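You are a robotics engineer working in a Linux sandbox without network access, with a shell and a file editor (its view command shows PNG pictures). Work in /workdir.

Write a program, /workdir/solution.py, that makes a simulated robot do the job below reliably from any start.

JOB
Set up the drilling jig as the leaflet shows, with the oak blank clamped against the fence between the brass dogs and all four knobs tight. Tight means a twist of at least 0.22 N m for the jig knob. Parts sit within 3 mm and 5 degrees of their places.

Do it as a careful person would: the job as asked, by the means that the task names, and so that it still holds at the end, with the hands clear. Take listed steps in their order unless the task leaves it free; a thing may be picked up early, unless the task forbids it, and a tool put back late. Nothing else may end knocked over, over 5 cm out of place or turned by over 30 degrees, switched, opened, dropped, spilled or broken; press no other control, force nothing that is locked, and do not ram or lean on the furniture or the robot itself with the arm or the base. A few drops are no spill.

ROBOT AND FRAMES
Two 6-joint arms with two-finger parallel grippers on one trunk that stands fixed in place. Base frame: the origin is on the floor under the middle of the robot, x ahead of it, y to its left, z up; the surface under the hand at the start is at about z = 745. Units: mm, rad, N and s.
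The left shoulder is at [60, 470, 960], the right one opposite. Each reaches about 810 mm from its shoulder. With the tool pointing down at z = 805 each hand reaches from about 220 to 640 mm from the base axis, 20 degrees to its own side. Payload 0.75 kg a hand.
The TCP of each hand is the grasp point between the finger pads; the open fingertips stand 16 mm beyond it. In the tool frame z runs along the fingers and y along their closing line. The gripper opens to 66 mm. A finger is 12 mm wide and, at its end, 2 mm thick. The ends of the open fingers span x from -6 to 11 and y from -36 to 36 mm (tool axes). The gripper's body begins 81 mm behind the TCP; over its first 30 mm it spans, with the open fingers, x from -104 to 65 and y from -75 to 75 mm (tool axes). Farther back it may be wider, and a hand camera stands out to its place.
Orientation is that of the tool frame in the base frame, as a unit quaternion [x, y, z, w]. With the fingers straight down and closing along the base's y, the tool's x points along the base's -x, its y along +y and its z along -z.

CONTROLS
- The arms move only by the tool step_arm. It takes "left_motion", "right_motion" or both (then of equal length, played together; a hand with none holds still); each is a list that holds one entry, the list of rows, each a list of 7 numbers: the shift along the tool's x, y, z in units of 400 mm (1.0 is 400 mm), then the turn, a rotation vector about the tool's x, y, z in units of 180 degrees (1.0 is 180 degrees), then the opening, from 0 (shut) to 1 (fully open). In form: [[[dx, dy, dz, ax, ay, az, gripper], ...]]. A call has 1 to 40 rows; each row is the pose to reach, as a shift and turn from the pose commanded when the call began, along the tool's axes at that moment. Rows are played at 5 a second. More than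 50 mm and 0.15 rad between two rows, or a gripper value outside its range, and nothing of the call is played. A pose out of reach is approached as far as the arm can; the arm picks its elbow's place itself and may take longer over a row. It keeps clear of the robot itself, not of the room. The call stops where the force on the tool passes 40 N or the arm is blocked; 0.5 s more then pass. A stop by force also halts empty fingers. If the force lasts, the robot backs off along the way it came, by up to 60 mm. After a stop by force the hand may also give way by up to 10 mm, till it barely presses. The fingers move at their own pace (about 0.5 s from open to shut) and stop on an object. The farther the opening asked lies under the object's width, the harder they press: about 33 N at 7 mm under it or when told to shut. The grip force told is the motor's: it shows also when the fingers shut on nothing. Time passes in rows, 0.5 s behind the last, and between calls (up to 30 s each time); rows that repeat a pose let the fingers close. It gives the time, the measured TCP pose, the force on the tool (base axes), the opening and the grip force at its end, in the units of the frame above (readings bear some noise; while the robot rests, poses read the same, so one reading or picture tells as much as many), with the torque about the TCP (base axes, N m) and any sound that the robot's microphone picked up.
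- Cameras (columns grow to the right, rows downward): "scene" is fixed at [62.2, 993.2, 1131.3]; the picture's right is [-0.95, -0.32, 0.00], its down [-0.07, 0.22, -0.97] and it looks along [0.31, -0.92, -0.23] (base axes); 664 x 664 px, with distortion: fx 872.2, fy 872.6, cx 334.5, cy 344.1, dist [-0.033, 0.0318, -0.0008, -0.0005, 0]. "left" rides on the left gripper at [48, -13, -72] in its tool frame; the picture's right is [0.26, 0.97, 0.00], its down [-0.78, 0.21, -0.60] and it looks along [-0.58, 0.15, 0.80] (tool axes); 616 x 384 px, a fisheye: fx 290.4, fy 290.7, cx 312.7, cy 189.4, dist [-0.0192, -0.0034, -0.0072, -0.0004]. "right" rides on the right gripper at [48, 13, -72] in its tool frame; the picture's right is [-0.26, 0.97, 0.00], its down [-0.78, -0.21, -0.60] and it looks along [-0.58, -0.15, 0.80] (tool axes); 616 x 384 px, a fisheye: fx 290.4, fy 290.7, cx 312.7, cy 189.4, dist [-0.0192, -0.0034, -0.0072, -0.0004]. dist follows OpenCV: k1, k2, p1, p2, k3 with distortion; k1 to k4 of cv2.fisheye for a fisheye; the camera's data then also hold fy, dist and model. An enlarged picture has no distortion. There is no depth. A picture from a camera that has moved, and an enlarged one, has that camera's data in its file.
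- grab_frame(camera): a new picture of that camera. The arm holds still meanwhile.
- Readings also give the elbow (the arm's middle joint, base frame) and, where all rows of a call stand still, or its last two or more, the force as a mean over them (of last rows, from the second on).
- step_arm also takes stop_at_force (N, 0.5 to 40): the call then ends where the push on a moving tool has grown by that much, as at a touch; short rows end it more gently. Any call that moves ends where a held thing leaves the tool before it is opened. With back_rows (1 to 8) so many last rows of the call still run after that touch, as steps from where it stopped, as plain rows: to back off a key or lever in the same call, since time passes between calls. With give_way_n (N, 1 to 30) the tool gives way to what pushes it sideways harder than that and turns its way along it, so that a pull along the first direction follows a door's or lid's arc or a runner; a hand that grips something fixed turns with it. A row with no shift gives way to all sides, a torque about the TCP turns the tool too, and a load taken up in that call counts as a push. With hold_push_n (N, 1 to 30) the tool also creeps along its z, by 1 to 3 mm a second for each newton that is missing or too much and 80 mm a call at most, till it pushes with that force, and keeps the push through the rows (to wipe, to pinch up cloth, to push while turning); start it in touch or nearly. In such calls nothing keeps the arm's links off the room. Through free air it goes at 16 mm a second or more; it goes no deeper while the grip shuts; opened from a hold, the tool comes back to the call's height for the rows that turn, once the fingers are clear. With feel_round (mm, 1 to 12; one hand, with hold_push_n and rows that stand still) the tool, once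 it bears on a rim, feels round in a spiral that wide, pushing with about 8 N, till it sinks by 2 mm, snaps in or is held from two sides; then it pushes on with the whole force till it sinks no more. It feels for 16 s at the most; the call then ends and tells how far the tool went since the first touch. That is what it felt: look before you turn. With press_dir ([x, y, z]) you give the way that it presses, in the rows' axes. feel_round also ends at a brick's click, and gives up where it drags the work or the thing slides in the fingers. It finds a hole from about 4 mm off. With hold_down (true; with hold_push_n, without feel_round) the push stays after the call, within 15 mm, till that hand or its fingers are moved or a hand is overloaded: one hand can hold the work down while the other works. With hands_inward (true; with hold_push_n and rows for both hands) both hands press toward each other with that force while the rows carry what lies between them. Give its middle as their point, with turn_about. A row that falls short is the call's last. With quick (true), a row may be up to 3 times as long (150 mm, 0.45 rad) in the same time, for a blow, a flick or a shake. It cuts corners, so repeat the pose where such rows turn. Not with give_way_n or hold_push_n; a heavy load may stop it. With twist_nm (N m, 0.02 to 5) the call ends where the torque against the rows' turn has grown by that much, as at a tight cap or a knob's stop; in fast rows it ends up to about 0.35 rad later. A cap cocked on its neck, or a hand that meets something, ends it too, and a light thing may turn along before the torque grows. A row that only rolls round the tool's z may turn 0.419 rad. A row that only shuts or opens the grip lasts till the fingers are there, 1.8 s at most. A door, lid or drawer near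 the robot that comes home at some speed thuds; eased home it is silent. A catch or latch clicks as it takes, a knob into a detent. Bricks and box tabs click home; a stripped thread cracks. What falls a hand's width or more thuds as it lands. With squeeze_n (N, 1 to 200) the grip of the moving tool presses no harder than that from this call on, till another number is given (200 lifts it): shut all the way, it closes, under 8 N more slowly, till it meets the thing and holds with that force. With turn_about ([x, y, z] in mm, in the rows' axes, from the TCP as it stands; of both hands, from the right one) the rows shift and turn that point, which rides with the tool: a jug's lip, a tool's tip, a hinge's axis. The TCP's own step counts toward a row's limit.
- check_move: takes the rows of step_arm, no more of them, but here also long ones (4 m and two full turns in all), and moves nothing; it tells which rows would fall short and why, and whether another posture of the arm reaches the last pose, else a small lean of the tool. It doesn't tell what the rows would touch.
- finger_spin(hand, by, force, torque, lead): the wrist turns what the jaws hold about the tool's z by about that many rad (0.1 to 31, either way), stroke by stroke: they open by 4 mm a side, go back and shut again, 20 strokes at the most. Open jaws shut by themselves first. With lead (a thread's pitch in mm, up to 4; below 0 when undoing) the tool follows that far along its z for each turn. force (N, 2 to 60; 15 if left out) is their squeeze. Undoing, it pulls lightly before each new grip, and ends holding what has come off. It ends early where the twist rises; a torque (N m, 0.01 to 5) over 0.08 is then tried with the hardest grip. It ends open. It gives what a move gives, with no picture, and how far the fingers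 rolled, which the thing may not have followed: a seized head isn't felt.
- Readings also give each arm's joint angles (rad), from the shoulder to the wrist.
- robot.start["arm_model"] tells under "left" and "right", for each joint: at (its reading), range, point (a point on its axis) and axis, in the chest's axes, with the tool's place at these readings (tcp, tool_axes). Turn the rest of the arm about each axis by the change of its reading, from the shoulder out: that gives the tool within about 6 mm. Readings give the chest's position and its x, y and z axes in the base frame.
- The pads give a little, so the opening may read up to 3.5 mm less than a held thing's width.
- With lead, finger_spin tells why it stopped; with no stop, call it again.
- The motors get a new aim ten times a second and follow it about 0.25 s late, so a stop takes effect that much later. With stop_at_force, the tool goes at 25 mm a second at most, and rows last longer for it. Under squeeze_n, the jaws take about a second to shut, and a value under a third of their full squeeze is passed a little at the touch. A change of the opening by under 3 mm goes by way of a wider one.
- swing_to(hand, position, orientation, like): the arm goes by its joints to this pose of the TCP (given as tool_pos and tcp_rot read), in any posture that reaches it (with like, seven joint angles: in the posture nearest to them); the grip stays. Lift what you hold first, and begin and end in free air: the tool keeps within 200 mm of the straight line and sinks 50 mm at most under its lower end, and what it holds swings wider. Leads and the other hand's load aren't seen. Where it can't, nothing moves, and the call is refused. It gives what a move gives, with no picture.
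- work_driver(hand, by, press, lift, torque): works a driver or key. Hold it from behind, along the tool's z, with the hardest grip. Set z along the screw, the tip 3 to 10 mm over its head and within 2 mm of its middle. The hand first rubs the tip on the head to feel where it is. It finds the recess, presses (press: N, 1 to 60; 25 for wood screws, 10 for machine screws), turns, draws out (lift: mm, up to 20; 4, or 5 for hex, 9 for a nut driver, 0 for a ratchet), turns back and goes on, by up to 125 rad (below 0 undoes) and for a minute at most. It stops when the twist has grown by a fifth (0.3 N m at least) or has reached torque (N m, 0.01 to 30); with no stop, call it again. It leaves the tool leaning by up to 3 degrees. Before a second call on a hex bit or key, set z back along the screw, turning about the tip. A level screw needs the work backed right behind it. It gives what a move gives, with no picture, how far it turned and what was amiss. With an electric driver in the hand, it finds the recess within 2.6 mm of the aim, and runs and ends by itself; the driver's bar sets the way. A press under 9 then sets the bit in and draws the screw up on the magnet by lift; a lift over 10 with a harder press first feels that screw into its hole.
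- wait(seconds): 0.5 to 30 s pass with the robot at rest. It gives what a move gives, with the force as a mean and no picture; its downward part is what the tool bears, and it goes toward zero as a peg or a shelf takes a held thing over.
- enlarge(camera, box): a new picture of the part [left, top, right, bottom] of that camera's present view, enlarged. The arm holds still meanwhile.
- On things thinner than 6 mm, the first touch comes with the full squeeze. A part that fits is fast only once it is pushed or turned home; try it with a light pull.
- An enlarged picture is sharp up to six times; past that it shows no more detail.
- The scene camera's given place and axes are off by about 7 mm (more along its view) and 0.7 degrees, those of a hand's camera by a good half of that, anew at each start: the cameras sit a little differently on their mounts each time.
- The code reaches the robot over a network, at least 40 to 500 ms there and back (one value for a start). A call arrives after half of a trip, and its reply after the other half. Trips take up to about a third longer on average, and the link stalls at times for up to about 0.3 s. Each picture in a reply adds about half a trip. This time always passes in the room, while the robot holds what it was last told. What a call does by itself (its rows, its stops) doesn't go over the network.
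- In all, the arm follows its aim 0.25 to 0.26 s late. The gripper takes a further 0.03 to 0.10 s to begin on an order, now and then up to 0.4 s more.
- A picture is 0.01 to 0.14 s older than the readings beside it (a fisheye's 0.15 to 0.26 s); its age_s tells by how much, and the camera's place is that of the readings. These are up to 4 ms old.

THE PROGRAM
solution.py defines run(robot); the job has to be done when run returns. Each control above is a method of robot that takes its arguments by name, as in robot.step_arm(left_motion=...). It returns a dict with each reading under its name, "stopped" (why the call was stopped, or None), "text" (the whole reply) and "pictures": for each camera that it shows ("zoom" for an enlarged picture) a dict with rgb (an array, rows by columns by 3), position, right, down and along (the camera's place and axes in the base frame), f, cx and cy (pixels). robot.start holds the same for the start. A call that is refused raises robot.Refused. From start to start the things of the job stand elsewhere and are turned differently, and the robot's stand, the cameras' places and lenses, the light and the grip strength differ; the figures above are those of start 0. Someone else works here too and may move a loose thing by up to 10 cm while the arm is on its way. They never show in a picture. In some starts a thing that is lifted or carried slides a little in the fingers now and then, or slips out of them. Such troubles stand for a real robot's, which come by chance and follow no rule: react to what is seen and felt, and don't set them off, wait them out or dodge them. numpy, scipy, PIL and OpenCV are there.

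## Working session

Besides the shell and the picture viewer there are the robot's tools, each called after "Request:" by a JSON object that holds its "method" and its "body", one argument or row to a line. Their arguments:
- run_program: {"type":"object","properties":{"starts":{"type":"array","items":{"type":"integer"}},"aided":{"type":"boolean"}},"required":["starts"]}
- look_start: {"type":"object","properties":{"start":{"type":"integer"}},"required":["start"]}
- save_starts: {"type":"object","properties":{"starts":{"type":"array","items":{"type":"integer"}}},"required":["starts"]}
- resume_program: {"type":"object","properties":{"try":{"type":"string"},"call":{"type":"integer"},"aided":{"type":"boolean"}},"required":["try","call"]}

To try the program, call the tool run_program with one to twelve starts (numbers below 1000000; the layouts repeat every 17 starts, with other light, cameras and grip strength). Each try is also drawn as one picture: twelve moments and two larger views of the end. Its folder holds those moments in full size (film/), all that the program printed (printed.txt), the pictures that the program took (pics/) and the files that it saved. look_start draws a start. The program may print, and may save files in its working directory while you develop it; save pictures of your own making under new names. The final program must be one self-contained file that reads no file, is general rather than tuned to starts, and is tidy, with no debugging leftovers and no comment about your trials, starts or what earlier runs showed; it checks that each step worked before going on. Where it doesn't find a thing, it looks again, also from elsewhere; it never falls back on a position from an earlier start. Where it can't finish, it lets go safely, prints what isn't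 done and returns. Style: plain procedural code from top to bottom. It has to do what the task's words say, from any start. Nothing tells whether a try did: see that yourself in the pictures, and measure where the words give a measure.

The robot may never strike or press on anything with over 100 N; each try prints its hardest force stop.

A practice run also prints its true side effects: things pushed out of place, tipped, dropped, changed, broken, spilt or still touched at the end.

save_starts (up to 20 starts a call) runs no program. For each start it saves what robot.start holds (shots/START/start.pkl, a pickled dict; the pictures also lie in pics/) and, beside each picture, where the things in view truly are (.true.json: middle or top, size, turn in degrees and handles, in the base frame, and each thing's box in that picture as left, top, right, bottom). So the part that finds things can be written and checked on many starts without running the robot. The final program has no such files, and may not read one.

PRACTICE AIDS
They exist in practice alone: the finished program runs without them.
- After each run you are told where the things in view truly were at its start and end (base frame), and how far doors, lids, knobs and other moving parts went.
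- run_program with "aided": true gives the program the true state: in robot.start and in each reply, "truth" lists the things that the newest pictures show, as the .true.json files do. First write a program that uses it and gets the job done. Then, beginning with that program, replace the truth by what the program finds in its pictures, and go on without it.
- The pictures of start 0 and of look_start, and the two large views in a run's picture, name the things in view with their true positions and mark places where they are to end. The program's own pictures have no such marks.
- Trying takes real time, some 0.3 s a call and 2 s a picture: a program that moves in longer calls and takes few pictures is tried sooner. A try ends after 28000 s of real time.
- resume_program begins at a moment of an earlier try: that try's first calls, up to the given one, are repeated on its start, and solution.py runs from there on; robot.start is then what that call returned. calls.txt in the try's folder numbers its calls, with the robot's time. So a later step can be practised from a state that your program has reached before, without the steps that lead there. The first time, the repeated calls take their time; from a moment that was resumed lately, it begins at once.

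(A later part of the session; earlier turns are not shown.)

```bash
cd /workdir/runs; grep -v '^  found' 021_start2/out.txt | cut -c1-170 | head -40; echo; grep -v '^  found' 021_start13/out.txt | grep 'home\|==' | cut -c1-170 | head; echo;  grep -v '^  found' 021_start1/out.txt | cut -c1-170 | head -150 | tail -n +3
```

```text
calibrated right 10 [2.3 2.2 2.9 2.  1.6 1.6 1.8 1.5 2.4 1.6]
calibrated left 9 [2.5 2.1 2.2 1.7 1.5 1.3 2.3 1.8 1.1 2.3 2.2 2.8 2.  1.6 1.6 1.8 1.5 2.4 1.6]
== insert [29.  0. 12.] left cost 2.8 staged call 57 117.3
pick insert left tilt 8 [468.8  80.7 754.8] [ 0.3 -0.9 -0.8] match 0.99 seen 0.82 fill 1.00
  miss [ 0.2 -0.9  2.5] width 48.6
  grip [-0.7  0.4 -3.8 -0.2 -0.2 -0.2] match 0.86 good 66 [0.2 0.1 0.3 0.4 0.2 0.2]
  set down [412.9 -11.1 786. ] [ 0.8  0.1  0.4 -0.5  0.  -0.1]
== insert [29.  0. 12.] right cost 0.6  call 73 159.6
pick insert right tilt 8 [413.7 -11.  786. ] [ 0.2 -0.  -1.6] match 0.90 seen 1.00 fill 1.00
  miss [ 0.2 -0.2  0.2] width 49.1
  grip [ 0.5  0.2 -4.7 -1.1 -1.7  0.1] match 0.87 good 67 [0.2 0.1 0.3 0.4 0.2 0.2]
  plate [-0.2 -0.1  0.2  0.1 -0.1  0.1] match 0.96 good 142 [0.1 0.1 0.1]
  dab 0 aim [0. 0. 0.] poised [-0.2  0.2 -0.2 -0.6 -0.2] landed [-0.   0.7 -4.1 -0.4 -0.5 -0.3] F 5.4
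  sink [ 0.7  1.   4.8  0.1 -0.3  0.1] F [-0.8, -0.8, 13.3]
  sink [ 0.7  1.1  4.8  0.1 -0.3  0.1] F [1.6, 1.2, 11.6]
  sink [ 0.8  1.1  4.7  0.1 -0.1  0.1] F [0.2, -0.5, 13.4]
  plate [ 0.2  0.4  0.2  0.1 -0.1  0. ] match 1.00 good 144 [0.1 0.1 0.1]
  home [-1.1  0.3  2.7 -0.8  1.9 -0.3] match 1.00 good 66 fill 1.00
  pressed right [-0.7  0.1 -3.3] [-1.8, -2.7, 9.2]
  plate [ 0.1 -0.2  0.2  0.1 -0.  -0. ] match 0.92 good 218 [0.  0.1 0.1]
  home [-0.1 -0.8  2.8 -0.5 -0.9 -0.2] match 0.98 good 49 fill 1.00
  pressed right [-0.2  0.2 -3.3] [-8.0, -6.7, 9.4]
  plate [-0.2  0.1  0.1  0.1 -0.1  0. ] match 0.91 good 192 [0.  0.1 0.1]
  home [ 0.3 -0.1  3.3  0.   0.3 -0. ] match 1.00 good 34 fill 1.00
  pressed right [ 1.2  1.1 -3.8] [-2.9, -1.1, 9.4]
  plate [ 0.1  0.   0.1  0.1 -0.  -0. ] match 0.90 good 179 [0.1 0.1 0.1]
  home [-0.7 -0.2  4.2 -0.3 -0.4 -0.1] match 0.98 good 49 fill 1.00
Stopped at the square insert: it is not to be seen, or no hand can take it to its place. Not done: square insert, fence, left fence washer, right fence washer, left fence
calls 122 real 346

== insert [29.  0. 12.] left cost 3.2 staged call 78 160.7
== insert [29.  0. 12.] right cost 1.1  call 92 191.4
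  home [-1.1  0.2  2.3 -0.9  1.5 -0.3] match 1.00 good 66 fill 1.00
  home [-0.4 -0.9  3.3 -0.3 -0.8 -0.1] match 0.98 good 50 fill 1.00
  home [ 0.4 -0.1  3.2  0.   0.4  0. ] match 1.00 good 34 fill 1.00
  home [-0.4  0.   3.2 -0.5 -0.8 -0.2] match 0.98 good 50 fill 1.00

== insert [29.  0. 12.] right cost 3.1  call 57 102.4
pick insert right tilt 18 [501.6  -9.1 755.2] [ 2.7  4.1 -0.8] match 0.82 seen 1.00 fill 1.00
  miss [1.7 1.4 0.6] width 49.1
  regrip? 0.73 56 -> 0.78 59 [-0.  -0.1  0.1  0.   0.   0. ]
  grip [ 2.9  0.5 -2.6 -0.5 -3.3  0.1] match 0.73 good 56 [0.2 0.1 0.3 0.3 0.1 0.2]
  plate [-0.4 -0.1 -0.   0.  -0.  -0.1] match 0.89 good 102 [0.1 0.1 0.1]
  dab 0 aim [0. 0. 0.] poised [-0.9 -1.1  0.8 -0.9 -0.3] landed [-2.7 -0.9  0.6  1.  -0.8 -0.2] F 5.6
    stirred [-1.7  0.2 -0.5  1.6 -1.1 -0.1] F 7.2
  regrip? 0.71 54 -> 0.74 56 [-0.  -0.1  0.1 -0.   0.   0.1]
  grip [ 0.3  0.2 -0.8 -0.9  1.1  0.2] match 0.71 good 54 [0.2 0.1 0.2 0.3 0.2 0.2]
  plate [-0.2 -0.3 -0.2  0.   0.1 -0. ] match 0.89 good 101 [0.1 0.1 0.2]
  dab 1 aim [0. 0. 0.] poised [-1.3 -0.4  0.1 -0.   0.2] landed [-2.5 -0.   0.4  0.4  0.   0.3] F 7.3
    stirred [-0.5 -1.1 -5.4  0.3 -0.3 -0.1] F 1.2
  sink [ 0.2 -0.9  2.7  0.2 -0.1 -0.1] F [-6.7, -3.0, 3.3]
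  plate [ 0.  -0.2  0.1  0.   0.1 -0.1] match 0.97 good 114 [0.2 0.3 0.3]
  home [ 0.1 -1.2  2.7 -1.8 -0.4 -0.1] match 1.00 good 66 fill 1.00
  pressed right [-1.1  1.2 -4.1] [-3.5, -2.4, 6.0]
  plate [ 0.7  0.8  0.5  0.1 -0.1  0.2] match 0.99 good 162 [0.1 0.1 0.1]
  home [-0.7  0.6  2.8 -0.6 -0.6 -0.4] match 1.00 good 34 fill 1.00
  pressed right [-1.5 -0.4 -3.9] [-2.8, -1.5, 8.3]
  plate [-0.5 -0.1  0.2  0.1 -0.   0. ] match 0.98 good 143 [0.1 0.1 0.1]
  home [-0.1  0.   2.9 -0.2 -0.1 -0.2] match 1.00 good 34 fill 1.00
  pressed right [-1.   0.8 -4.1] [-5.3, -3.4, 7.5]
  plate [ 0.1 -0.3 -0.3  0.1 -0.  -0. ] match 0.97 good 143 [0.1 0.1 0.1]
  home [-0.   0.   2.8 -0.3 -0.1 -0.1] match 1.00 good 34 fill 1.00
== fence [70.  0. 30.] right cost 0.6  call 112 203.8
pick fence right tilt 0 [ 368.5 -224.3  755.8] [-0.2  0.2 -0.2] match 1.00 seen 0.62 fill 1.00
  miss [-1.3 -1.1 -0.4] width 27.5
  grip [ 1.3  0.1 -2.4  0.2 -0.2 -0.1] match 0.99 good 73 [1.2 0.5 0.2 0.8 0.2 0. ]
  plate [ 0.5  0.2  0.2 -0.  -0.1 -0.1] match 0.99 good 85 [0.2 0.2 0.4]
  dab 0 aim [0. 0. 0.] poised [ 0.9  1.1  0.2 -0.3  0.2] landed [ 2.3  1.7  1.7  0.5 -0.9  0.2] F 1.9
    stirred [ 1.6  1.4  1.6  0.2 -0.6  0. ] F 3.7
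  grip [ 0.6  0.1 -0.3 -0.1 -0.  -0. ] match 0.95 good 70 [0.9 0.5 0.2 0.8 0.1 0. ]
  plate [-0.   0.   0.2 -0.  -0.1  0.1] match 0.96 good 97 [0.2 0.2 0.3]
  dab 1 aim [0. 0. 0.] poised [-0.7 -0.9 -0.2  0.1  0.1] landed [-0.2 -0.8 -3.7 -0.1  0.1  0. ] F -0.6
    stirred [-0.5 -1.2 -9.2 -0.1  0.4  0.1] F -3.4
  sink [ 1.1 -1.3  2.   0.1 -0.4 -0.2] F [5.3, 2.6, 6.1]
  plate [-0.1 -0.   0.2 -0.  -0.  -0.1] match 0.99 good 119 [0.1 0.1 0.1]
  home [ 0.1 -0.1  0.3  0.   0.8  0. ] match 0.99 good 72 fill 1.00
  overview [-0.1  0.1 -0.6  0.   0.   0.1] match 0.96 good 203
  fence [ 0.8  0.  -0.  -0.  -0.  -0.1] match 1.00
== washer [ 70. 120.  66.] right cost 2.7  call 146 262.2
pick washer right tilt 22 [409.2 -15.7 765.2] [ 1.3  1.2 -1.4] match 0.85 seen 1.00 fill 0.75
  miss [-0.3 -0.8 -1. ] width 21.2
  regrip? 0.33 7 -> 0.60 15 [  4.1   3.   -4.7   8.  -14.1   0.2]
  grip [ -4.1   0.9   5.8   0.  -17.5  -0. ] match 0.60 good 15 [1.  0.2 1.5 1.6 1.8 2. ]
  plate [ 0.1 -0.1 -0.6 -0.  -0.   0. ] match 0.95 good 128 [0.2 0.1 0.2]
  regrip? 0.25 5 -> 0.44 7 [ 2.2  0.9 -2.7 -0.7  3.   0. ]
  grip [-3.5  0.7  3.  -0.2  4.9  0. ] match 0.44 good 7 [1.7 0.3 1.9 1.8 2.4 2. ]
  set down [410.5 -14.4 763.8] [ 0.4 -1.7 -1.6 -0.4  0.4 -0.4]
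== washer [ 70. 120.  66.] right cost 2.7  call 167 303.2
pick washer right tilt 22 [354.8 -13.9 764.5] [ 0.1  0.1 -0.8] match 0.84 seen 1.00 fill 0.74
  miss [1.2 0.5 0.3] width 21.6
  regrip? 0.74 20 -> 0.85 23 [-2.1 -1.2  1.8  0.2  1.4 -0. ]
  grip [-1.6  0.4 -0.5 -1.6 -0.6  0.6] match 0.74 good 20 [1.1 0.2 0.8 0.9 0.9 1.5]
  plate [-0.2  0.1 -0.8  0.  -0.   0. ] match 0.96 good 133 [0.2 0.1 0.2]
  dab 0 aim [0. 0. 0.] poised [ 0.2 -0.  -0.1 -0.2 -0. ] landed [ 0.2 -1.  -4.5 -0.4 -0.1  0. ] F 0.8
  sink [-0.  -0.5  0.8  0.  -0.1  0. ] F [1.8, 1.0, 3.1]
  plate [ 0.2  0.1 -0.5  0.  -0.  -0. ] match 0.98 good 123 [0.2 0.2 0.3]
  home [-0.1  0.4 -0.3  0.4  0.5  0. ] match 0.81 good 34 fill 0.72
== washer [  70. -120.   66.] right cost 1.0  call 189 337.1
pick washer right tilt 0 [ 402.5 -435.   764.1] [-0.3 -0.2 -0.8] match 0.96 seen 1.00 fill 0.82
  miss [-0.3 -0.1  0.6] width 22.9
  grip [-1.4  0.3 -2.2 -0.3 -1.5  0. ] match 0.84 good 21 [0.6 0.2 0.9 1.2 1.4 1.5]
  plate [-0.5 -0.2 -0.3  0.1 -0.  -0. ] match 0.93 good 201 [0.1 0.1 0.2]
  dab 0 aim [0. 0. 0.] poised [ 0.3  0.2  0.1 -0.1  0.1] landed [-0.  -0.6 -5.6 -0.2  0.3  0.2] F 0.0
  sink [ 1.7  0.1  1.4 -0.1 -0.3 -0.1] F [6.0, 1.2, 4.6]
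  plate [-0.  -0.2  0.3  0.1 -0.1  0. ] match 0.87 good 183 [0.1 0.1 0.2]
  home [ 1.   0.2 -0.8 -0.3  1.2  0. ] match 0.89 good 34 fill 0.74
== knob [ 70. 120.  68.] right cost 1.8  call 206 363.5
pick knob right tilt 22 [377.8  53.7 757.7] [ 2.   1.2 -2.6] match 0.89 seen 0.99 fill 0.88
  miss [-0.8 -0.7  0.1] width 34.7
  grip [-0.5  0.2 -1.6  0.  -1.4 -0. ] match 0.81 good 74 [0.2 0.2 0.2 0.4 0.3 0.4]
  plate [-0.4  1.  -0.7 -0.1  0.   0.1] match 0.92 good 46 [0.4 0.3 0.5]
  dab 0 aim [0. 0. 0.] poised [-0.3  0.3  0.6  0.4 -0.3] landed [ 2.3  1.   1.6  0.8 -0.1 -0.3] F 4.8
    stirred [2.7 1.5 1.5 0.5 0.1 0.1] F 2.9
  grip [ 0.1  0.  -0.2 -0.   0.  -0.1] match 0.82 good 74 [0.3 0.2 0.2 0.3 0.3 0.5]
  plate [ 0.8  0.  -0.6 -0.1 -0.  -0.1] match 0.91 good 41 [0.4 0.3 0.5]
  dab 1 aim [0. 0. 0.] poised [ 0.6 -0.9 -0.  -0.1 -0. ] landed [ 1.7 -0.3  1.2  0.1 -0.3 -0. ] F 4.7
    stirred [1.8 0.4 1.6 0.2 0.1 0. ] F 3.7
  dab 2 aim [ 0.4 -0.6  0. ] poised [-0.1  0.1 -0.   0.2  0.2] landed [ 1.8  0.4  1.3  0.2 -0.1  0.2] F 4.7
    stirred [ 3.2  1.   1.4  0.2  0.  -0. ] F 4.9
  grip [ 0.1  0.  -0.1  0.   0.1  0. ] match 0.80 good 72 [0.3 0.2 0.2 0.4 0.3 0.5]
  plate [ 0.  -0.1 -0.3 -0.1 -0.1  0. ] match 0.91 good 40 [0.4 0.2 0.5]
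  dab 3 aim [0.2 1.  0. ] poised [ 0.  -1.1 -0.2  0.3  0. ] landed [ 1.7  0.2  1.  -0.1  0.1  0.1] F 3.7
    stirred [1.1 1.8 1.  0.1 0.5 0.1] F 2.7
  dab 4 aim [-1.  -0.8  0. ] poised [ 0.1  0.  -0.   0.   0.1] landed [ 0.  -0.5  1.2 -0.1 -0.1  0.2] F 5.2
    stirred [ 0.4  0.3  1.2 -0.   0.1  0. ] F 3.0
  grip [-0.  -0.   0.   0.1  0.1  0. ] match 0.80 good 72 [0.3 0.2 0.2 0.4 0.3 0.5]
  plate [-0.2 -0.1 -0.7 -0.1 -0.  -0. ] match 0.89 good 42 [0.4 0.2 0.5]
  dab 5 aim [ 1.4 -0.1  0. ] poised [ 0.2 -0.3 -0.9  0.5  0. ] landed [ 2.2  0.7  1.4 -0.6  0.4  0.1] F 2.7
    stirred [ 1.8  1.   1.4 -0.8  0.6 -0.1] F 3.6
  dab 6 aim [-1.1  1.2  0. ] poised [ 0.2 -0.9 -0.  -0.4 -0.1] landed [-0.1  0.6  1.4 -0.  -0.5 -0. ] F 4.3
    stirred [-0.   2.2  1.6  0.3 -0.3  0. ] F 4.1
  grip [ 0.1  0.  -0.1 -0.   0.1 -0.1] match 0.85 good 77 [0.3 0.2 0.2 0.3 0.3 0.4]
  plate [ 0.2  0.1 -0.4 -0.1 -0.1  0. ] match 0.89 good 42 [0.4 0.2 0.5]
  dab 7 aim [ 0.  -1.8  0. ] poised [-0.9  0.2 -0.4 -0.   0.3] landed [-0.4 -2.3 -2.5 -0.5  0.1  0.2] F 2.3
  turned [ -0.7  -1.8  -2.5  -0.3  -0.  -39.5] [-8.9, -6.7, 1.3]
  pulled [ -1.2  -1.7  -2.   -0.2   0.2 -39.6] [6.1, 3.8, -8.3]
  plate [-0.5 -0.  -0.4 -0.  -0.   0.2] match 0.98 good 122 [0.2 0.2 0.3]
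  home [ 0.1 -0.2 -0.6  0.3  0.4 -9.8] match 0.86 good 89 fill 0.81
tighten right tilt 37 window 115 call 277
  plate [ 0.1 -0.9 -0.4 -0.   0.  -0. ] match 0.96 good 27 [0.5 0.5 0.6]
  home [ 0.7 -0.  -0.2  0.3 -0.5 -0.4] match 0.90 good 99 fill 0.90
  stroke 104 [-0.  -0.2 -2.2  0.2  0.3 -0.2] w 34.8 11.3 tq 0.01 F [-8.1, -9.9, 1.1] 501.6
  stroke 60 [ 0.8 -0.8  0.6  0.3  0.  -0.2] w 34.9 11.7 tq 0.01 F [-7.5, -8.2, 2.7] 507.9
  stroke 60 [-0.2 -0.5  0.   0.2  0.3  0. ] w 35.0 11.7 tq 0.06 F [-7.9, -8.4, 2.5] 514.1
  plate [-0.   0.2 -0.6 -0.   0.   0. ] match 0.95 good 294 [0.1 0.1 0.1]
  home [ 1.4 -0.5 -0.6 -0.2 -1.2 16.4] match 0.59 good 70 fill 0.88
   above 6.7 None turned 3.9 False
  overview [-1.1  0.1 -0.1  0.   0.1  0.1] match 0.98 good 203
  fence [ 0.  0. -0. -0. -0. -0.] match 1.00
tighten right tilt 30 window 105 call 293
  plate [ 0.4  0.  -0.6 -0.   0.1 -0. ] match 0.98 good 50 [0.4 0.5 0.5]
  home [ 0.9  0.1 -0.8  0.2 -0.5 16.8] match 0.90 good 97 fill 0.88
  stroke 56 [-0.  -0.7 -1.4  0.4  0.2  0.1] w 34.7 11.0 tq 0.06 F [-7.6, -7.5, 0.2] 531.8
  stroke 60 [-1.6 -0.2 -1.8  0.2  0.2  0. ] w 34.7 11.4 tq 0.02 F [-8.4, -8.9, 0.5] 538.0
  stroke 60 [-1.3 -0.5 -3.7  0.2  0.4  0. ] w 34.5 11.3 tq 0.18 F [-3.2, -3.3, -0.8] 544.2
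  plate [ 0.7 -0.1 -0.7 -0.  -0.  -0.1] match 0.96 good 288 [0.1 0.1 0.1]
  home [ 0.6 -0.3 -0.1 -0.3 -0.7  4.7] match 0.70 good 82 fill 0.89
   above 5.8 slip 0 turned 3.1 False
  stroke 60 [-2.6  0.5 -4.5  0.1  0.6  0.1] w 34.9 11.1 tq 0.01 F [-7.1, -6.6, -0.8] 551.5
  stroke 60 [-1.9  0.2 -0.7  0.1  0.3  0.2] w 34.7 11.7 tq -0.01 F [-10.3, -8.7, 0.9] 557.6
  stroke 60 [-0.9  0.1 -2.8  0.2  0.3 -0. ] w 35.2 11.6 tq 0.01 F [-6.4, -6.3, -0.2] 563.8
  plate [-0.2 -0.1 -0.7 -0.1  0.   0.1] match 0.95 good 286 [0.1 0.1 0.1]
  home [ 0.8 -0.3 -0.7 -0.2 -0.9  0.4] match 0.72 good 83 fill 0.85
   above 5.1 slip 1 turned 6.2 False
  stroke 61 [-1.8  0.1 -3.3  0.3  0.4  0.2] w 35.1 11.5 tq 0.02 F [-8.6, -7.8, 0.4] 571.1
  stroke 60 [-2.   0.4 -3.2  0.3  0.5  0.2] w 34.7 12.5 tq 0.00 F [-10.2, -8.9, 0.0] 577.3
  stroke 60 [-1.4  0.2 -3.3  0.3  0.4  0.1] w 34.9 12.2 tq -0.03 F [-8.0, -6.5, 0.3] 583.6
  plate [-0.5  0.4 -0.4 -0.   0.   0.1] match 0.94 good 270 [0.1 0.1 0.1]
  home [ 1.1 -0.6 -0.7 -0.6 -1.2 -0.6] match 0.61 good 72 fill 0.92
   above 4.4 slip 0 turned 9.4 False
  stroke 60 [-3.1  0.6 -4.9  0.1  0.7  0.2] w 34.9 11.5 tq -0.05 F [-8.8, -8.5, 0.5] 590.9
  stroke 60 [-1.6  0.1 -3.3  0.2  0.3 -0.1] w 34.9 11.4 tq 0.09 F [-4.0, -4.1, 0.2] 597.2
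  stroke 60 [-3.   0.4 -4.8 -0.   0.7  0.3] w 34.9 11.4 tq -0.04 F [-8.8, -9.5, 1.1] 603.4
  plate [-0.4 -0.6 -0.6 -0.1  0.   0.1] match 0.96 good 281 [0.1 0.1 0.1]
  home [ 0.9 -0.4 -0.4 -0.4 -1.1  0.5] match 0.59 good 70 fill 0.90
   above 4.4 None turned 12.5 False
  overview [-0.6  0.6 -0.4  0.1  0.1  0.1] match 0.97 good 200
  fence [ 0.  0. -0.  0. -0.  0.] match 1.00
Stopped at the left fence knob: it did not come tight. Not done: left fence knob, right fence knob, left brass dog, right brass dog, oak blank, left heel post, right heel
calls 335 real 1007
```

```bash
cd /workdir/runs; grep -v '^  found\|^  plate\|^  fence\|^calib' 021_start0/out.txt | cut -c1-150 | awk '/^== washer/{p=1} p' | head -120
```

```text
== washer [ 70. 120.  66.] right cost 2.7  call 348 648.4
pick washer right tilt 22 [361.6  41.5 764.7] [ 1.2 -0.2 -0.9] match 0.84 seen 1.00 fill 0.90
  miss [ 1.2  1.8 -1. ] width 21.1
  regrip? 0.30 13 -> 0.55 26 [ 7.6  6.3 -2.6  7.9 -7.7  0.1]
  grip [-8.3 -0.9  6.8 -0.8 -8.4  0.2] match 0.55 good 26 [1.2 0.3 1.2 1.2 1.4 2. ]
  dab 0 aim [0. 0. 0.] poised [ 0.3  0.   0.4  0.1 -0. ] landed [ 0.7  0.3 -4.4  0.1  0.3 -0. ] F 3.0
  sink [-3.6  6.6  1.5  0.3 -0.2  0.7] F [8.0, 6.2, 4.3]
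== washer [ 70. 120.  66.] right cost 2.7  call 469 848.0
pick washer right tilt 22 [305.9  41.1 764.5] [ 0.9 -0.1 -1.2] match 0.85 seen 1.00 fill 0.94
  miss [1.1 0.4 0.8] width 20.8
  regrip? 0.27 11 -> 0.78 32 [ 1.8  0.7  5.8 -4.4 -2.7  0.4]
  grip [-5.1 -0.3 -5.   4.8  1.7 -2.2] match 0.78 good 32 [1.3 0.2 0.9 0.7 0.9 2. ]
  dab 0 aim [0. 0. 0.] poised [-0.3  0.1  0.2  0.2  0.1] landed [ 2.3  1.5  5.   0.8 -0.6 -0. ] F 8.8
    stirred [ 2.5  1.8  3.5  0.8 -0.3 -0.2] F 9.2
# 488 NOTE None heard: thud
== washer [ 70. 120.  66.] right cost 3.0  call 589 1052.5
# 590 NOTE None heard: thud, thud
pick washer right tilt 22 [ 365.3 -378.9  764.2] [ 0.4 -0.1 -0.9] match 0.85 seen 1.00 fill 0.90
  miss [0.3 0.  0.4] width 22.1
  regrip? 0.28 13 -> 0.95 37 [ 0.4 -1.4  4.6  2.6 -7.8  0.6]
  grip [-1.9 -0.9 -3.6  2.7 -1.9 -1.3] match 0.95 good 37 [1.2 0.2 1.  0.8 1.  2. ]
  overview [-4.4 -0.3 -0.4  0.  -0.   0.9] match 0.98 good 226
  grip [ 0.1  0.  -0.2  0.4 -0.1 -0.1] match 0.95 good 37 [0.9 0.2 0.8 0.8 0.8 1.5]
  dab 0 aim [0. 0. 0.] poised [-0.3 -0.2 -0.2  0.3 -0.1] landed [-0.  -0.5  1.9 -0.2 -0.1 -0.1] F 5.5
    stirred [ 1.9  0.4 -4.5  0.1 -0.4 -0.2] F 3.0
  sink [ 2.2  0.4  3.7  0.4 -0.4 -0.1] F [2.6, 2.8, 9.5]
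  sink [ 2.3  0.4  3.8  0.1 -0.5 -0.1] F [-4.4, -3.4, 4.0]
  sink [ 2.4  0.4  3.6  0.1 -0.4 -0. ] F [1.3, 2.3, 9.7]
  home [ 0.6 -0.   0.3  0.1  0.9  0. ] match 0.90 good 37 fill 0.98
== washer [  70. -120.   66.] right cost 1.1  call 621 1120.4
pick washer right tilt 0 [ 308.9 -378.7  763.8] [ 0.4 -0.  -0.7] match 0.96 seen 1.00 fill 0.99
  miss [-0.3 -0.1 -0.6] width 21.8
  regrip? 0.33 12 -> 0.89 24 [ 3.7  0.7  7.6 -1.2 -2.   0.1]
  grip [-1.7 -0.6 -6.1  1.6  0.2 -0. ] match 0.89 good 24 [0.8 0.2 1.3 1.4 2.  2. ]
  dab 0 aim [0. 0. 0.] poised [ 0.1  0.7 -0.   0.1 -0. ] landed [ 0.6  0.1 -5.5 -0.2  0.3 -0. ] F 1.9
  sink [ 0.9  0.   2.6 -0.2  0.2  0.1] F [-2.0, -1.2, 13.0]
  home [-0.   0.7 -1.4 -0.5  0.6  0. ] match 0.91 good 39 fill 0.98
== knob [ 70. 120.  68.] right cost 1.7  call 644 1157.8
pick knob right tilt 22 [318.2 111.1 755.9] [ 0.5  0.3 -0.6] match 0.92 seen 1.00 fill 0.84
  miss [ 0.7  0.9 -0.8] width 34.3
  grip [-1.5 -0.5 -3.2 -0.1 -1.2  0.1] match 0.92 good 83 [0.3 0.2 0.2 0.4 0.3 0.5]
  dab 0 aim [0. 0. 0.] poised [-0.4 -0.4  0.4  0.1 -0.1] landed [ 1.  -0.1 -0.2  0.8 -0.3 -0.2] F 5.6
    stirred [ 1.2  0.  -0.3  1.  -0.2  0. ] F 8.8
  grip [-0.  -0.  -0.1 -0.  -0.3 -0.1] match 0.89 good 79 [0.3 0.2 0.2 0.4 0.3 0.5]
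  dab 1 aim [0. 0. 0.] poised [-0.1  0.1  0.4  0.1  0.2] landed [ 1.4 -0.3 -0.1  0.6 -0.1  0.1] F 8.9
    stirred [ 1.4 -0.3 -0.2  0.6  0.2  0. ] F 8.9
  dab 2 aim [ 0.4 -0.6  0. ] poised [-0.1 -0.2  0.4  0.4  0.2] landed [ 1.1 -0.3 -0.2  0.6  0.1  0.2] F 4.9
    stirred [ 1.6 -0.1 -0.2  0.9  0.3 -0. ] F 9.4
  grip [-0.1  0.1 -0.  -0.2 -0.6 -0.3] match 0.91 good 81 [0.3 0.2 0.2 0.4 0.3 0.5]
  dab 3 aim [0.1 1.  0. ] poised [-0.4 -0.6 -0.3 -0.4  0.1] landed [ 0.7  1.7  3.5  0.1 -0.8  0.2] F 8.5
    stirred [ 2.5  3.   3.6  0.5 -0.9 -0.1] F 11.0
  dab 4 aim [-0.9 -0.8  0. ] poised [-0.3  0.4 -0.2 -0.2 -0.2] landed [ 0.1  0.5  3.5  0.2 -0.5 -0.2] F 7.0
    stirred [ 1.4 -0.7 -0.1 -0.1 -0.3 -0.1] F 8.2
  grip [-0.5  0.1 -0.1 -0.4 -1.4  0.3] match 0.91 good 81 [0.3 0.2 0.2 0.4 0.3 0.5]
  dab 5 aim [ 1.4 -0.   0. ] poised [ 0.3  0.1  0.6 -0.2 -0.1] landed [ 1.5  0.  -0.4  0.5 -0.  -0. ] F 6.2
    stirred [ 1.5 -0.  -0.5  0.4  0.1  0. ] F 7.8
  dab 6 aim [-1.2  1.1  0. ] poised [ 0.8 -1.   1.   1.1 -0.1] landed [ 1.5  0.5  0.1  1.1  1.  -0. ] F 4.9
    stirred [1.  0.2 0.3 1.5 1.5 0. ] F 3.9
  grip [-0.3 -0.1  0.1  0.2 -0.8 -0. ] match 0.87 good 77 [0.3 0.2 0.2 0.4 0.3 0.5]
  dab 7 aim [ 0.1 -1.8  0. ] poised [-0.4 -0.1  0.   0.   0.2] landed [ 1.5 -0.3  0.1  0.5 -0.2  0. ] F 5.0
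    stirred [ 1.5 -0.4  0.   0.4  0.1  0. ] F 3.6
  dab 8 aim [1.2 1.5 0. ] poised [ 0.3 -0.2  0.7 -0.2  0. ] landed [ 2.6  2.6  3.7  1.1 -0.5  0. ] F 8.5
    stirred [ 2.9  2.9  3.7  1.3 -0.1 -0. ] F 7.4
  grip [-0.4 -0.   0.2  0.  -1.1 -0. ] match 0.86 good 76 [0.3 0.2 0.2 0.4 0.3 0.4]
  dab 9 aim [-2.  -0.3  0. ] poised [-0.1  0.3  0.3 -0.2  0.1] landed [-0.4  1.3  3.4  0.7 -0.5  0.1] F 8.3
    stirred [ 1.   2.3  3.4  0.8 -0.5  0.2] F 6.3
  dab 10 aim [ 1.8 -1.2  0. ] poised [ 0.4 -0.3  0.1  0.  -0. ] landed [ 2.6  0.7 -0.3  0.4  0.1 -0. ] F 7.7
    stirred [ 2.5  0.7 -0.3  0.2  0.2 -0.1] F 7.8
  grip [-0.2 -0.1 -0.   0.2 -1.  -0.1] match 0.90 good 79 [0.3 0.2 0.2 0.4 0.3 0.4]
  dab 11 aim [-0.6  2.2  0. ] poised [-1.2 -0.4 -0.   0.3  0.2] landed [-0.5  3.3  3.6  0.4 -0.2  0.2] F 6.1
    stirred [ 1.5  4.7  3.5  0.8 -0.5  0. ] F 11.7
  grip [-0.1 -0.1  0.   0.2 -0.4 -0.1] match 0.97 good 85 [0.3 0.2 0.2 0.4 0.3 0.4]
  set down [318.8 111.3 755.3] [ 1.2  3.9  3.6  0.8  0.  -0. ]
== knob [ 70. 120.  68.] right cost 2.4  call 743 1334.7
pick knob right tilt 20 [320.  115.2 755.3] [-0.7 -1.1 -0.8] match 0.99 seen 0.91 fill 0.74
  miss [-1.5 -0.5 -0.3] width 34.1
  grip [-0.7 -0.5 -3.6 -0.2 -0.5 -0.5] match 0.93 good 68 [0.2 0.3 0.3 0.7 0.5 0.4]
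  dab 0 aim [0. 0. 0.] poised [-0.3  0.2  0.2  0.4  0.1] landed [0.7 1.5 1.9 0.5 0.1 0.1] F 5.2
    stirred [ 1.8  2.2  1.8  0.5 -0.1 -0. ] F 8.7
  grip [ 0.1  0.1 -0.2 -0.1 -0.2 -0. ] match 0.90 good 66 [0.2 0.3 0.3 0.7 0.6 0.4]
  dab 1 aim [0. 0. 0.] poised [ 0.6 -0.1 -0.2 -0.2 -0.1] landed [ 1.8  0.8  2.2  0.2 -0.5 -0.3] F 6.2
    stirred [ 2.8  1.6  2.1  0.2 -0.6 -0. ] F 9.5
  dab 2 aim [-0.4  0.6  0. ] poised [-0.2  0.7  0.5 -0.2 -0.1] landed [ 2.1  3.2  2.4  0.9 -0.7 -0.1] F 7.3
    stirred [ 2.   2.9  2.2  0.8 -0.6 -0.2] F 8.3
  grip [ 0.   0.  -0.  -0.1  0.   0.1] match 0.90 good 66 [0.2 0.3 0.3 0.7 0.5 0.4]
  dab 3 aim [-0.1 -1.   0. ] poised [ 0.   0.3 -0.  -0.4  0. ] landed [ 1.8  0.7  2.4  0.4 -0.9 -0.1] F 6.1
    stirred [ 2.3  1.2  2.1  0.4 -0.7 -0.2] F 5.8
  dab 4 aim [0.9 0.8 0. ] poised [ 0.7  0.3  0.4 -0.4 -0.1] landed [ 2.9  2.5  2.3  0.8 -0.9 -0.2] F 6.5
    stirred [ 4.   3.6  2.4  0.9 -0.9 -0.3] F 7.6
  grip [ 0.1 -0.  -0.1  0.1  0.   0. ] match 0.90 good 66 [0.2 0.3 0.3 0.7 0.5 0.3]
  dab 5 aim [-1.4  0.   0. ] poised [ 0.8  0.   0.2 -0.  -0.1] landed [ 0.4  1.2  2.4  0.6 -0.6 -0.1] F 5.8
    stirred [ 1.7  2.2  2.5  0.8 -0.4 -0.1] F 7.5
  dab 6 aim [ 1.2 -1.1  0. ] poised [ 0.4 -0.8 -0.9  0.2 -0.3] landed [ 3.4 -0.2  2.4 -0.5 -0.3 -0.3] F 6.7
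    stirred [ 4.5  0.6  2.3 -0.2 -0.4 -0.2] F 6.5
  grip [-0.1  0.   0.  -0.  -0.2 -0. ] match 0.89 good 65 [0.2 0.3 0.3 0.7 0.6 0.3]
  dab 7 aim [-0.1  1.8  0. ] poised [ 0.4 -0.3 -0.3 -0.5  0.1] landed [ 2.   2.8  2.4  0.2 -0.9 -0.1] F 6.5
    stirred [ 2.5  4.   2.2  0.3 -0.9  0. ] F 4.5
  dab 8 aim [-1.2 -1.5  0. ] poised [-0.9  0.8  0.   0.1  0.2] landed [ 0.1  1.4  2.2  0.6 -0.4  0.1] F 6.1
    stirred [ 0.5  1.8  2.3  0.4 -0.3  0. ] F 6.8
  grip [ 0.   0.  -0.  -0.1 -0.  -0. ] match 0.90 good 66 [0.2 0.3 0.3 0.8 0.5 0.4]
  dab 9 aim [2.  0.3 0. ] poised [ 0.4  1.1  0.4 -0.2  0.3] landed [ 4.   3.2  2.5  0.9 -0.7  0.3] F 5.8
    stirred [ 4.1  2.9  2.4  0.6 -0.3 -0. ] F 7.9
  dab 10 aim [-1.8  1.2  0. ] poised [-1.4 -0.3 -0.2  0.3  0.1] landed [-1.4  2.5  2.5  0.1 -0.1  0.1] F 6.4
    stirred [ 0.1  3.3  2.7  0.2 -0.3  0.1] F 6.8
  grip [ 0.  -0.1  0.1  0.   0.1  0.2] match 0.92 good 67 [0.2 0.3 0.3 0.8 0.5 0.3]
  dab 11 aim [ 0.6 -2.2  0. ] poised [-0.   0.4 -0.  -0.2  0.2] landed [ 2.  -0.6  2.3  0.3 -0.6  0.2] F 5.8
    stirred [ 2.9  0.   2.2  0.2 -0.4 -0. ] F 7.2
  grip [ 0.1 -0.  -0.1  0.1  0.1  0.1] match 0.93 good 68 [0.2 0.2 0.3 0.7 0.5 0.3]
  set down [319.3 114.1 754.5] [-0.1  1.6  3.4  0.4 -0.2  0.2]
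== knob [ 70. 120.  68.] right cost 2.6  call 856 1536.0
pick knob right tilt 30 [319.2 115.7 754.5] [-0.2  2.9  0.6] match 0.92 seen 1.00 fill 0.74
  miss [1.  1.2 3.3] width 34.2
  regrip? 0.31 28 -> 0.80 72 [1.6 2.7 3.5 0.4 0.2 0.3]
  grip [-2.8 -0.5 -2.7 -0.4 -2.   0.1] match 0.80 good 72 [0.4 0.2 0.2 0.4 0.3 0.7]
  dab 0 aim [0. 0. 0.] poised [ 0.2 -0.1  0.3 -0.3  0.1] landed [ 1.5  0.2 -0.7  0.6 -0.4 -0.2] F 4.7
    stirred [ 1.5  0.1 -0.7  0.6 -0.2 -0. ] F 7.3
  grip [ 0.2  0.  -0.3  0.  -0.8  0.2] match 0.80 good 72 [0.4 0.2 0.2 0.4 0.3 0.6]
  dab 1 aim [0. 0. 0.] poised [-0.6 -0.2 -0.1 -0.   0.1] landed [ 0.9  1.3  3.6  0.2 -0.4  0.1] F 7.4
    stirred [ 1.7  1.8  3.4  0.1 -0.4  0.1] F 7.9
  dab 2 aim [ 0.4 -0.6  0. ] poised [-0.3  0.  -0.5  0.2 -0. ] landed [ 1.4 -0.4 -0.2 -0.4 -0.  -0.1] F 7.4
```

```bash
cd /workdir; ls; wc -l src/*.py; cat src/build.sh; ls runs | tail -20
```

```text
dev
pics
runs
shots
solution.py
src
start0
v
   35 src/devtail.py
  242 src/p1.py
  332 src/p2.py
  248 src/p3.py
  178 src/p4.py
  184 src/p5.py
  376 src/p6.py
  168 src/p7.py
  158 src/p8.py
 1921 total
#!/bin/bash
cd /workdir/src; cat p[0-9].py > /workdir/dev/core.py; cat p[0-9].py devtail.py > /workdir/dev/full.py
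012_start16
012_start3
012_start4
012_start6
012_start7
012_start8
013_start0
014_start0
015_start0
016_start0
017_start0
018_start0
019_start0
020_start0
021_start0
021_start1
021_start13
021_start2
021_start5
021_start9
```

```bash
cd /workdir; cat src/p1*.py
```

```text
"""Sets up the drilling jig. Lengths are in mm and angles in rad unless a name says degrees.

The hand cameras find the plate, which also serves as the target on which both arms are
calibrated. Each part is then found, grasped, measured in the hand, put in and checked.
"""
from itertools import product

import cv2
import numpy as np
from scipy.spatial.transform import Rotation

X, Y, Z = np.eye(3)
DEG = np.pi / 180
TABLE, MAT = 745.0, 756.0

SHOULDER = {'left': np.array([60.0, 470.0, 959.9]), 'right': np.array([60.0, -470.0, 959.9])}
SIGN = {'left': np.array([-1.0, 1, 1, -1, 1, -1]), 'right': np.ones(6)}
UPPER, BEND, FORE, HAND = 305.86, 0.1957, 300.1, 199.7
JOINTS = [0, 1, 3, 4, 5, 6]
LOW = np.array([-3.05, -1.81, 0.50, -3.05, 0.15, -3.05]) + 0.03
HIGH = np.array([3.05, 1.22, 3.10, 3.05, 2.19, 3.05]) - 0.03
LENS = np.array([48.5, 0.0, -73.0])
FULL_OPENING = 66.0

WORLD = {}
ARMS = {}
PARTS = []


class GaveUp(Exception):
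    """The job cannot go on."""


# ---------------------------------------------------------------- geometry

def rot(w):
    return cv2.Rodrigues(np.asarray(w, float))[0]


def turn_of(R):
    return Rotation.from_matrix(R).as_rotvec()


def pose(p=(0, 0, 0), R=None):
    T = np.eye(4)
    T[:3, 3] = p
    if R is not None:
        T[:3, :3] = R
    return T


def spin(angle, axis=Z):
    return pose(R=rot(angle * axis))


def inv(T):
    return pose(-T[:3, :3].T @ T[:3, 3], T[:3, :3].T)


def apply(T, points):
    return np.asarray(points, float) @ T[:3, :3].T + T[:3, 3]


def twist(d):
    return pose(d[:3], rot(d[3:]))


def gap(A, B):
    """Shift and turn that take pose A to pose B, in base axes."""
    return np.r_[B[:3, 3] - A[:3, 3], turn_of(B[:3, :3] @ A[:3, :3].T)]


def shifted(T, d):
    return pose(d) @ T


def heading(T):
    return np.arctan2(T[1, 0], T[0, 0])


def length(v):
    return float(np.linalg.norm(v))


def wrap(angle, period=2 * np.pi):
    return (angle + period / 2) % period - period / 2


def hand_pose(p, yaw=0.0, tilt=0.0, roll=0.0):
    """The camera looks towards yaw; with tilt the fingers lean that way too."""
    return pose(p, rot(yaw * Z) @ rot((np.pi - tilt) * Y) @ rot(roll * X))


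# ---------------------------------------------------------------- arm model

def chain(h, q, jacobian=False):
    base = rot(q[0] * Z)
    fore = base @ rot((q[1] + q[2]) * Y)
    rolled = fore @ rot(q[3] * Z)
    R = rolled @ rot(q[4] * Y) @ rot(q[5] * Z)
    elbow = SHOULDER[h] + UPPER * base @ rot((q[1] + BEND) * Y)[:, 2]
    wrist = elbow + FORE * fore[:, 2]
    T = pose(wrist + HAND * R[:, 2], R)
    if not jacobian:
        return T
    axes = np.array([Z, base[:, 1], base[:, 1], fore[:, 2], rolled[:, 1], R[:, 2]])
    points = np.array([SHOULDER[h], SHOULDER[h], elbow, wrist, wrist, wrist])
    return T, np.vstack([np.cross(axes, T[:3, 3] - points).T, axes.T])


def about(point, d):
    return pose(point) @ twist(d) @ pose(-point)


def set_errors(h, errors):
    """Errors of an arm: six joint offsets, the place of its base and the mount of its camera."""
    ARMS[h].update(errors=errors, base=about(SHOULDER[h], errors[6:12]), mount=about(LENS, errors[12:]))


def true_pose(h, q=None):
    arm = ARMS[h]
    return arm['base'] @ chain(h, (arm['q'] if q is None else q) + arm['errors'][:6])


def joints_for(h, T, slack=0.0):
    """Joint readings at which the tool truly is at T, or None where the arm does not reach."""
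    arm = ARMS[h]
    T = inv(arm['base']) @ T
    w = T[:3, 3] - HAND * T[:3, 2] - SHOULDER[h]
    cosine = (w @ w - UPPER ** 2 - FORE ** 2) / (2 * UPPER * FORE)
    if abs(cosine) >= 1:
        return None
    fold = np.arccos(cosine)
    swing = np.arctan2(w[1], w[0])
    pitch = np.arctan2(np.hypot(w[0], w[1]), w[2]) - np.arctan2(FORE * np.sin(fold), UPPER + FORE * cosine)
    M = (rot(swing * Z) @ rot((pitch + fold) * Y)).T @ T[:3, :3]
    q = np.array([swing, pitch - BEND, fold + BEND, np.arctan2(M[1, 2], M[0, 2]),
                  np.arccos(np.clip(M[2, 2], -1, 1)), np.arctan2(M[2, 1], -M[2, 0])]) - arm['errors'][:6]
    return q if np.all(q > LOW + slack) and np.all(q < HIGH - slack) else None


# ---------------------------------------------------------------- motion

def note(reply):
    """Keep the readings; the tool's finer position sharpens the rounded joint angles."""
    weight = np.r_[[25.0] * 3, [1200.0] * 3]
    for h, arm in ARMS.items():
        q = np.array(reply[h + '_joint angles'])[JOINTS] * SIGN[h]
        read = pose(reply[h + '_tool_pos'], Rotation.from_quat(reply[h + '_tcp_rot']).as_matrix())
        T, J = chain(h, q, True)
        J = J * weight[:, None]
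        arm['q'] = q + np.linalg.solve(J.T @ J + np.eye(6) / 0.0006 ** 2, J.T @ (gap(T, read) * weight))
        arm['width'] = reply[h + '_gripper_width']
    return reply


def begin(robot):
    WORLD.clear()
    PARTS.clear()
    WORLD['robot'] = robot
    for h in SHOULDER:
        ARMS[h] = dict(command=np.array(robot.start['arm_model'][h]['at'])[JOINTS] * SIGN[h],
                       opening=FULL_OPENING, held=None, parked=False, adrift=False, sightings=[],
                       lag=np.array([[0, -15, -8, 0, 0, 0], [4, 12, 5, 2, 2, 3]]).T / 1000.0,
                       doubt=np.array([np.diag([0.003, 0.001]) ** 2] * 6))
        set_errors(h, np.zeros(18))
    note(robot.start)


def send(h, commands, openings=None, **options):
    """Play joint commands, one a row; steps too long for a row are divided."""
    arm = ARMS[h]
    openings = np.broadcast_to(arm['opening'] if openings is None else openings, len(commands))
    steps, last, before = [], arm['command'], chain(h, arm['command'])
    for q, opening in zip(commands, openings):
        after = chain(h, q)
        d = gap(before, after)
        rolls_only = np.abs(q - last)[:5].max() < 1e-9
        count = int(max(length(d[:3]) / 44, length(d[3:]) / (0.4 if rolls_only else 0.14))) + 1
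        steps += [(last + (q - last) * (k + 1) / count, opening) for k in range(count)]
        last, before = q, after
    for first in range(0, len(steps), 40):
        origin, rows = inv(chain(h, arm['command'])), []
        for q, opening in steps[first:first + 40]:
            D = origin @ chain(h, q)
            rows.append(np.r_[D[:3, 3] / 400, turn_of(D[:3, :3]) / np.pi, opening / FULL_OPENING].tolist())
        reply = note(WORLD['robot'].step_arm(**{h + '_motion': [rows]}, **options))
        arm.update(command=q, opening=float(opening))
        if reply['stopped']:
            resync(h, arm['q'] + arm['lag'][:, 0])
            break
    return reply


def learn_lag(h, way, travelled):
    """Track each joint's sag and its friction band from how far it stays behind its command."""
    arm = ARMS[h]
    surprise = arm['command'] - arm['q'] - arm['lag'][:, 0] - way * arm['lag'][:, 1]
    for j in np.flatnonzero(way):
        row = np.array([1.0, way[j]])
        loaded = j in (1, 2)
        doubt = arm['doubt'][j] + np.diag([0.0002 + (0.006 if loaded else 0.001) * travelled, 0.0001 + 0.001 * loaded * travelled]) ** 2
        gain = doubt @ row / (row @ doubt @ row + 0.003 ** 2)
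        arm['lag'][j] += gain * surprise[j]
        arm['lag'][j, 1] = np.clip(arm['lag'][j, 1], 0.0015, 0.03)
        arm['doubt'][j] = doubt - np.outer(gain, row @ doubt)


def lead(h, start, targets, pace):
    """Commands that take the joints through the targets, each leading by its friction band."""
    commands, way = [], np.zeros(6)
    for q in targets:
        way = np.where(np.abs(q - start) > 0.0005, np.sign(q - start), 0)
        d = gap(chain(h, start), chain(h, q))
        count = int(max(length(d[:3]), length(d[3:]) * 260, np.abs(q - start).max() * 130) / pace) + 1
        ahead = ARMS[h]['lag'][:, 0] + way * ARMS[h]['lag'][:, 1]
        commands += [start + (q - start) * (k + 1) / count + ahead for k in range(count)]
        start = q
    return commands, way


def drive(h, targets, pace=35.0, opening=None, free=True, rest=1):
    """Move through joint targets at about pace mm a row. Free: nothing is touched on the way."""
    start = ARMS[h]['q']
    commands, way = lead(h, start, targets, pace)
    reply = send(h, commands + commands[-1:] * rest, opening)
    if free and not reply['stopped']:
        moved = ARMS[h]['q'] - (targets[-2] if len(targets) > 1 else start)
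        learn_lag(h, way * (way * moved > 0.0004), min(1.0, length(ARMS[h]['q'] - start)))
    return reply


def resync(h, q):
    """Go to joint angles by an absolute order, after which the commanded pose is known exactly."""
    T, robot = chain(h, q), WORLD['robot']
    ARMS[h].update(command=q, adrift=False)
    try:
        note(robot.swing_to(hand=h, position=T[:3, 3].tolist(), like=np.insert(q * SIGN[h], 2, 0).tolist(),
                            orientation=Rotation.from_matrix(T[:3, :3]).as_quat().tolist()))
    except robot.Refused as refusal:
        print('  refused', refusal)  # dev
        ARMS[h]['adrift'] = True
```

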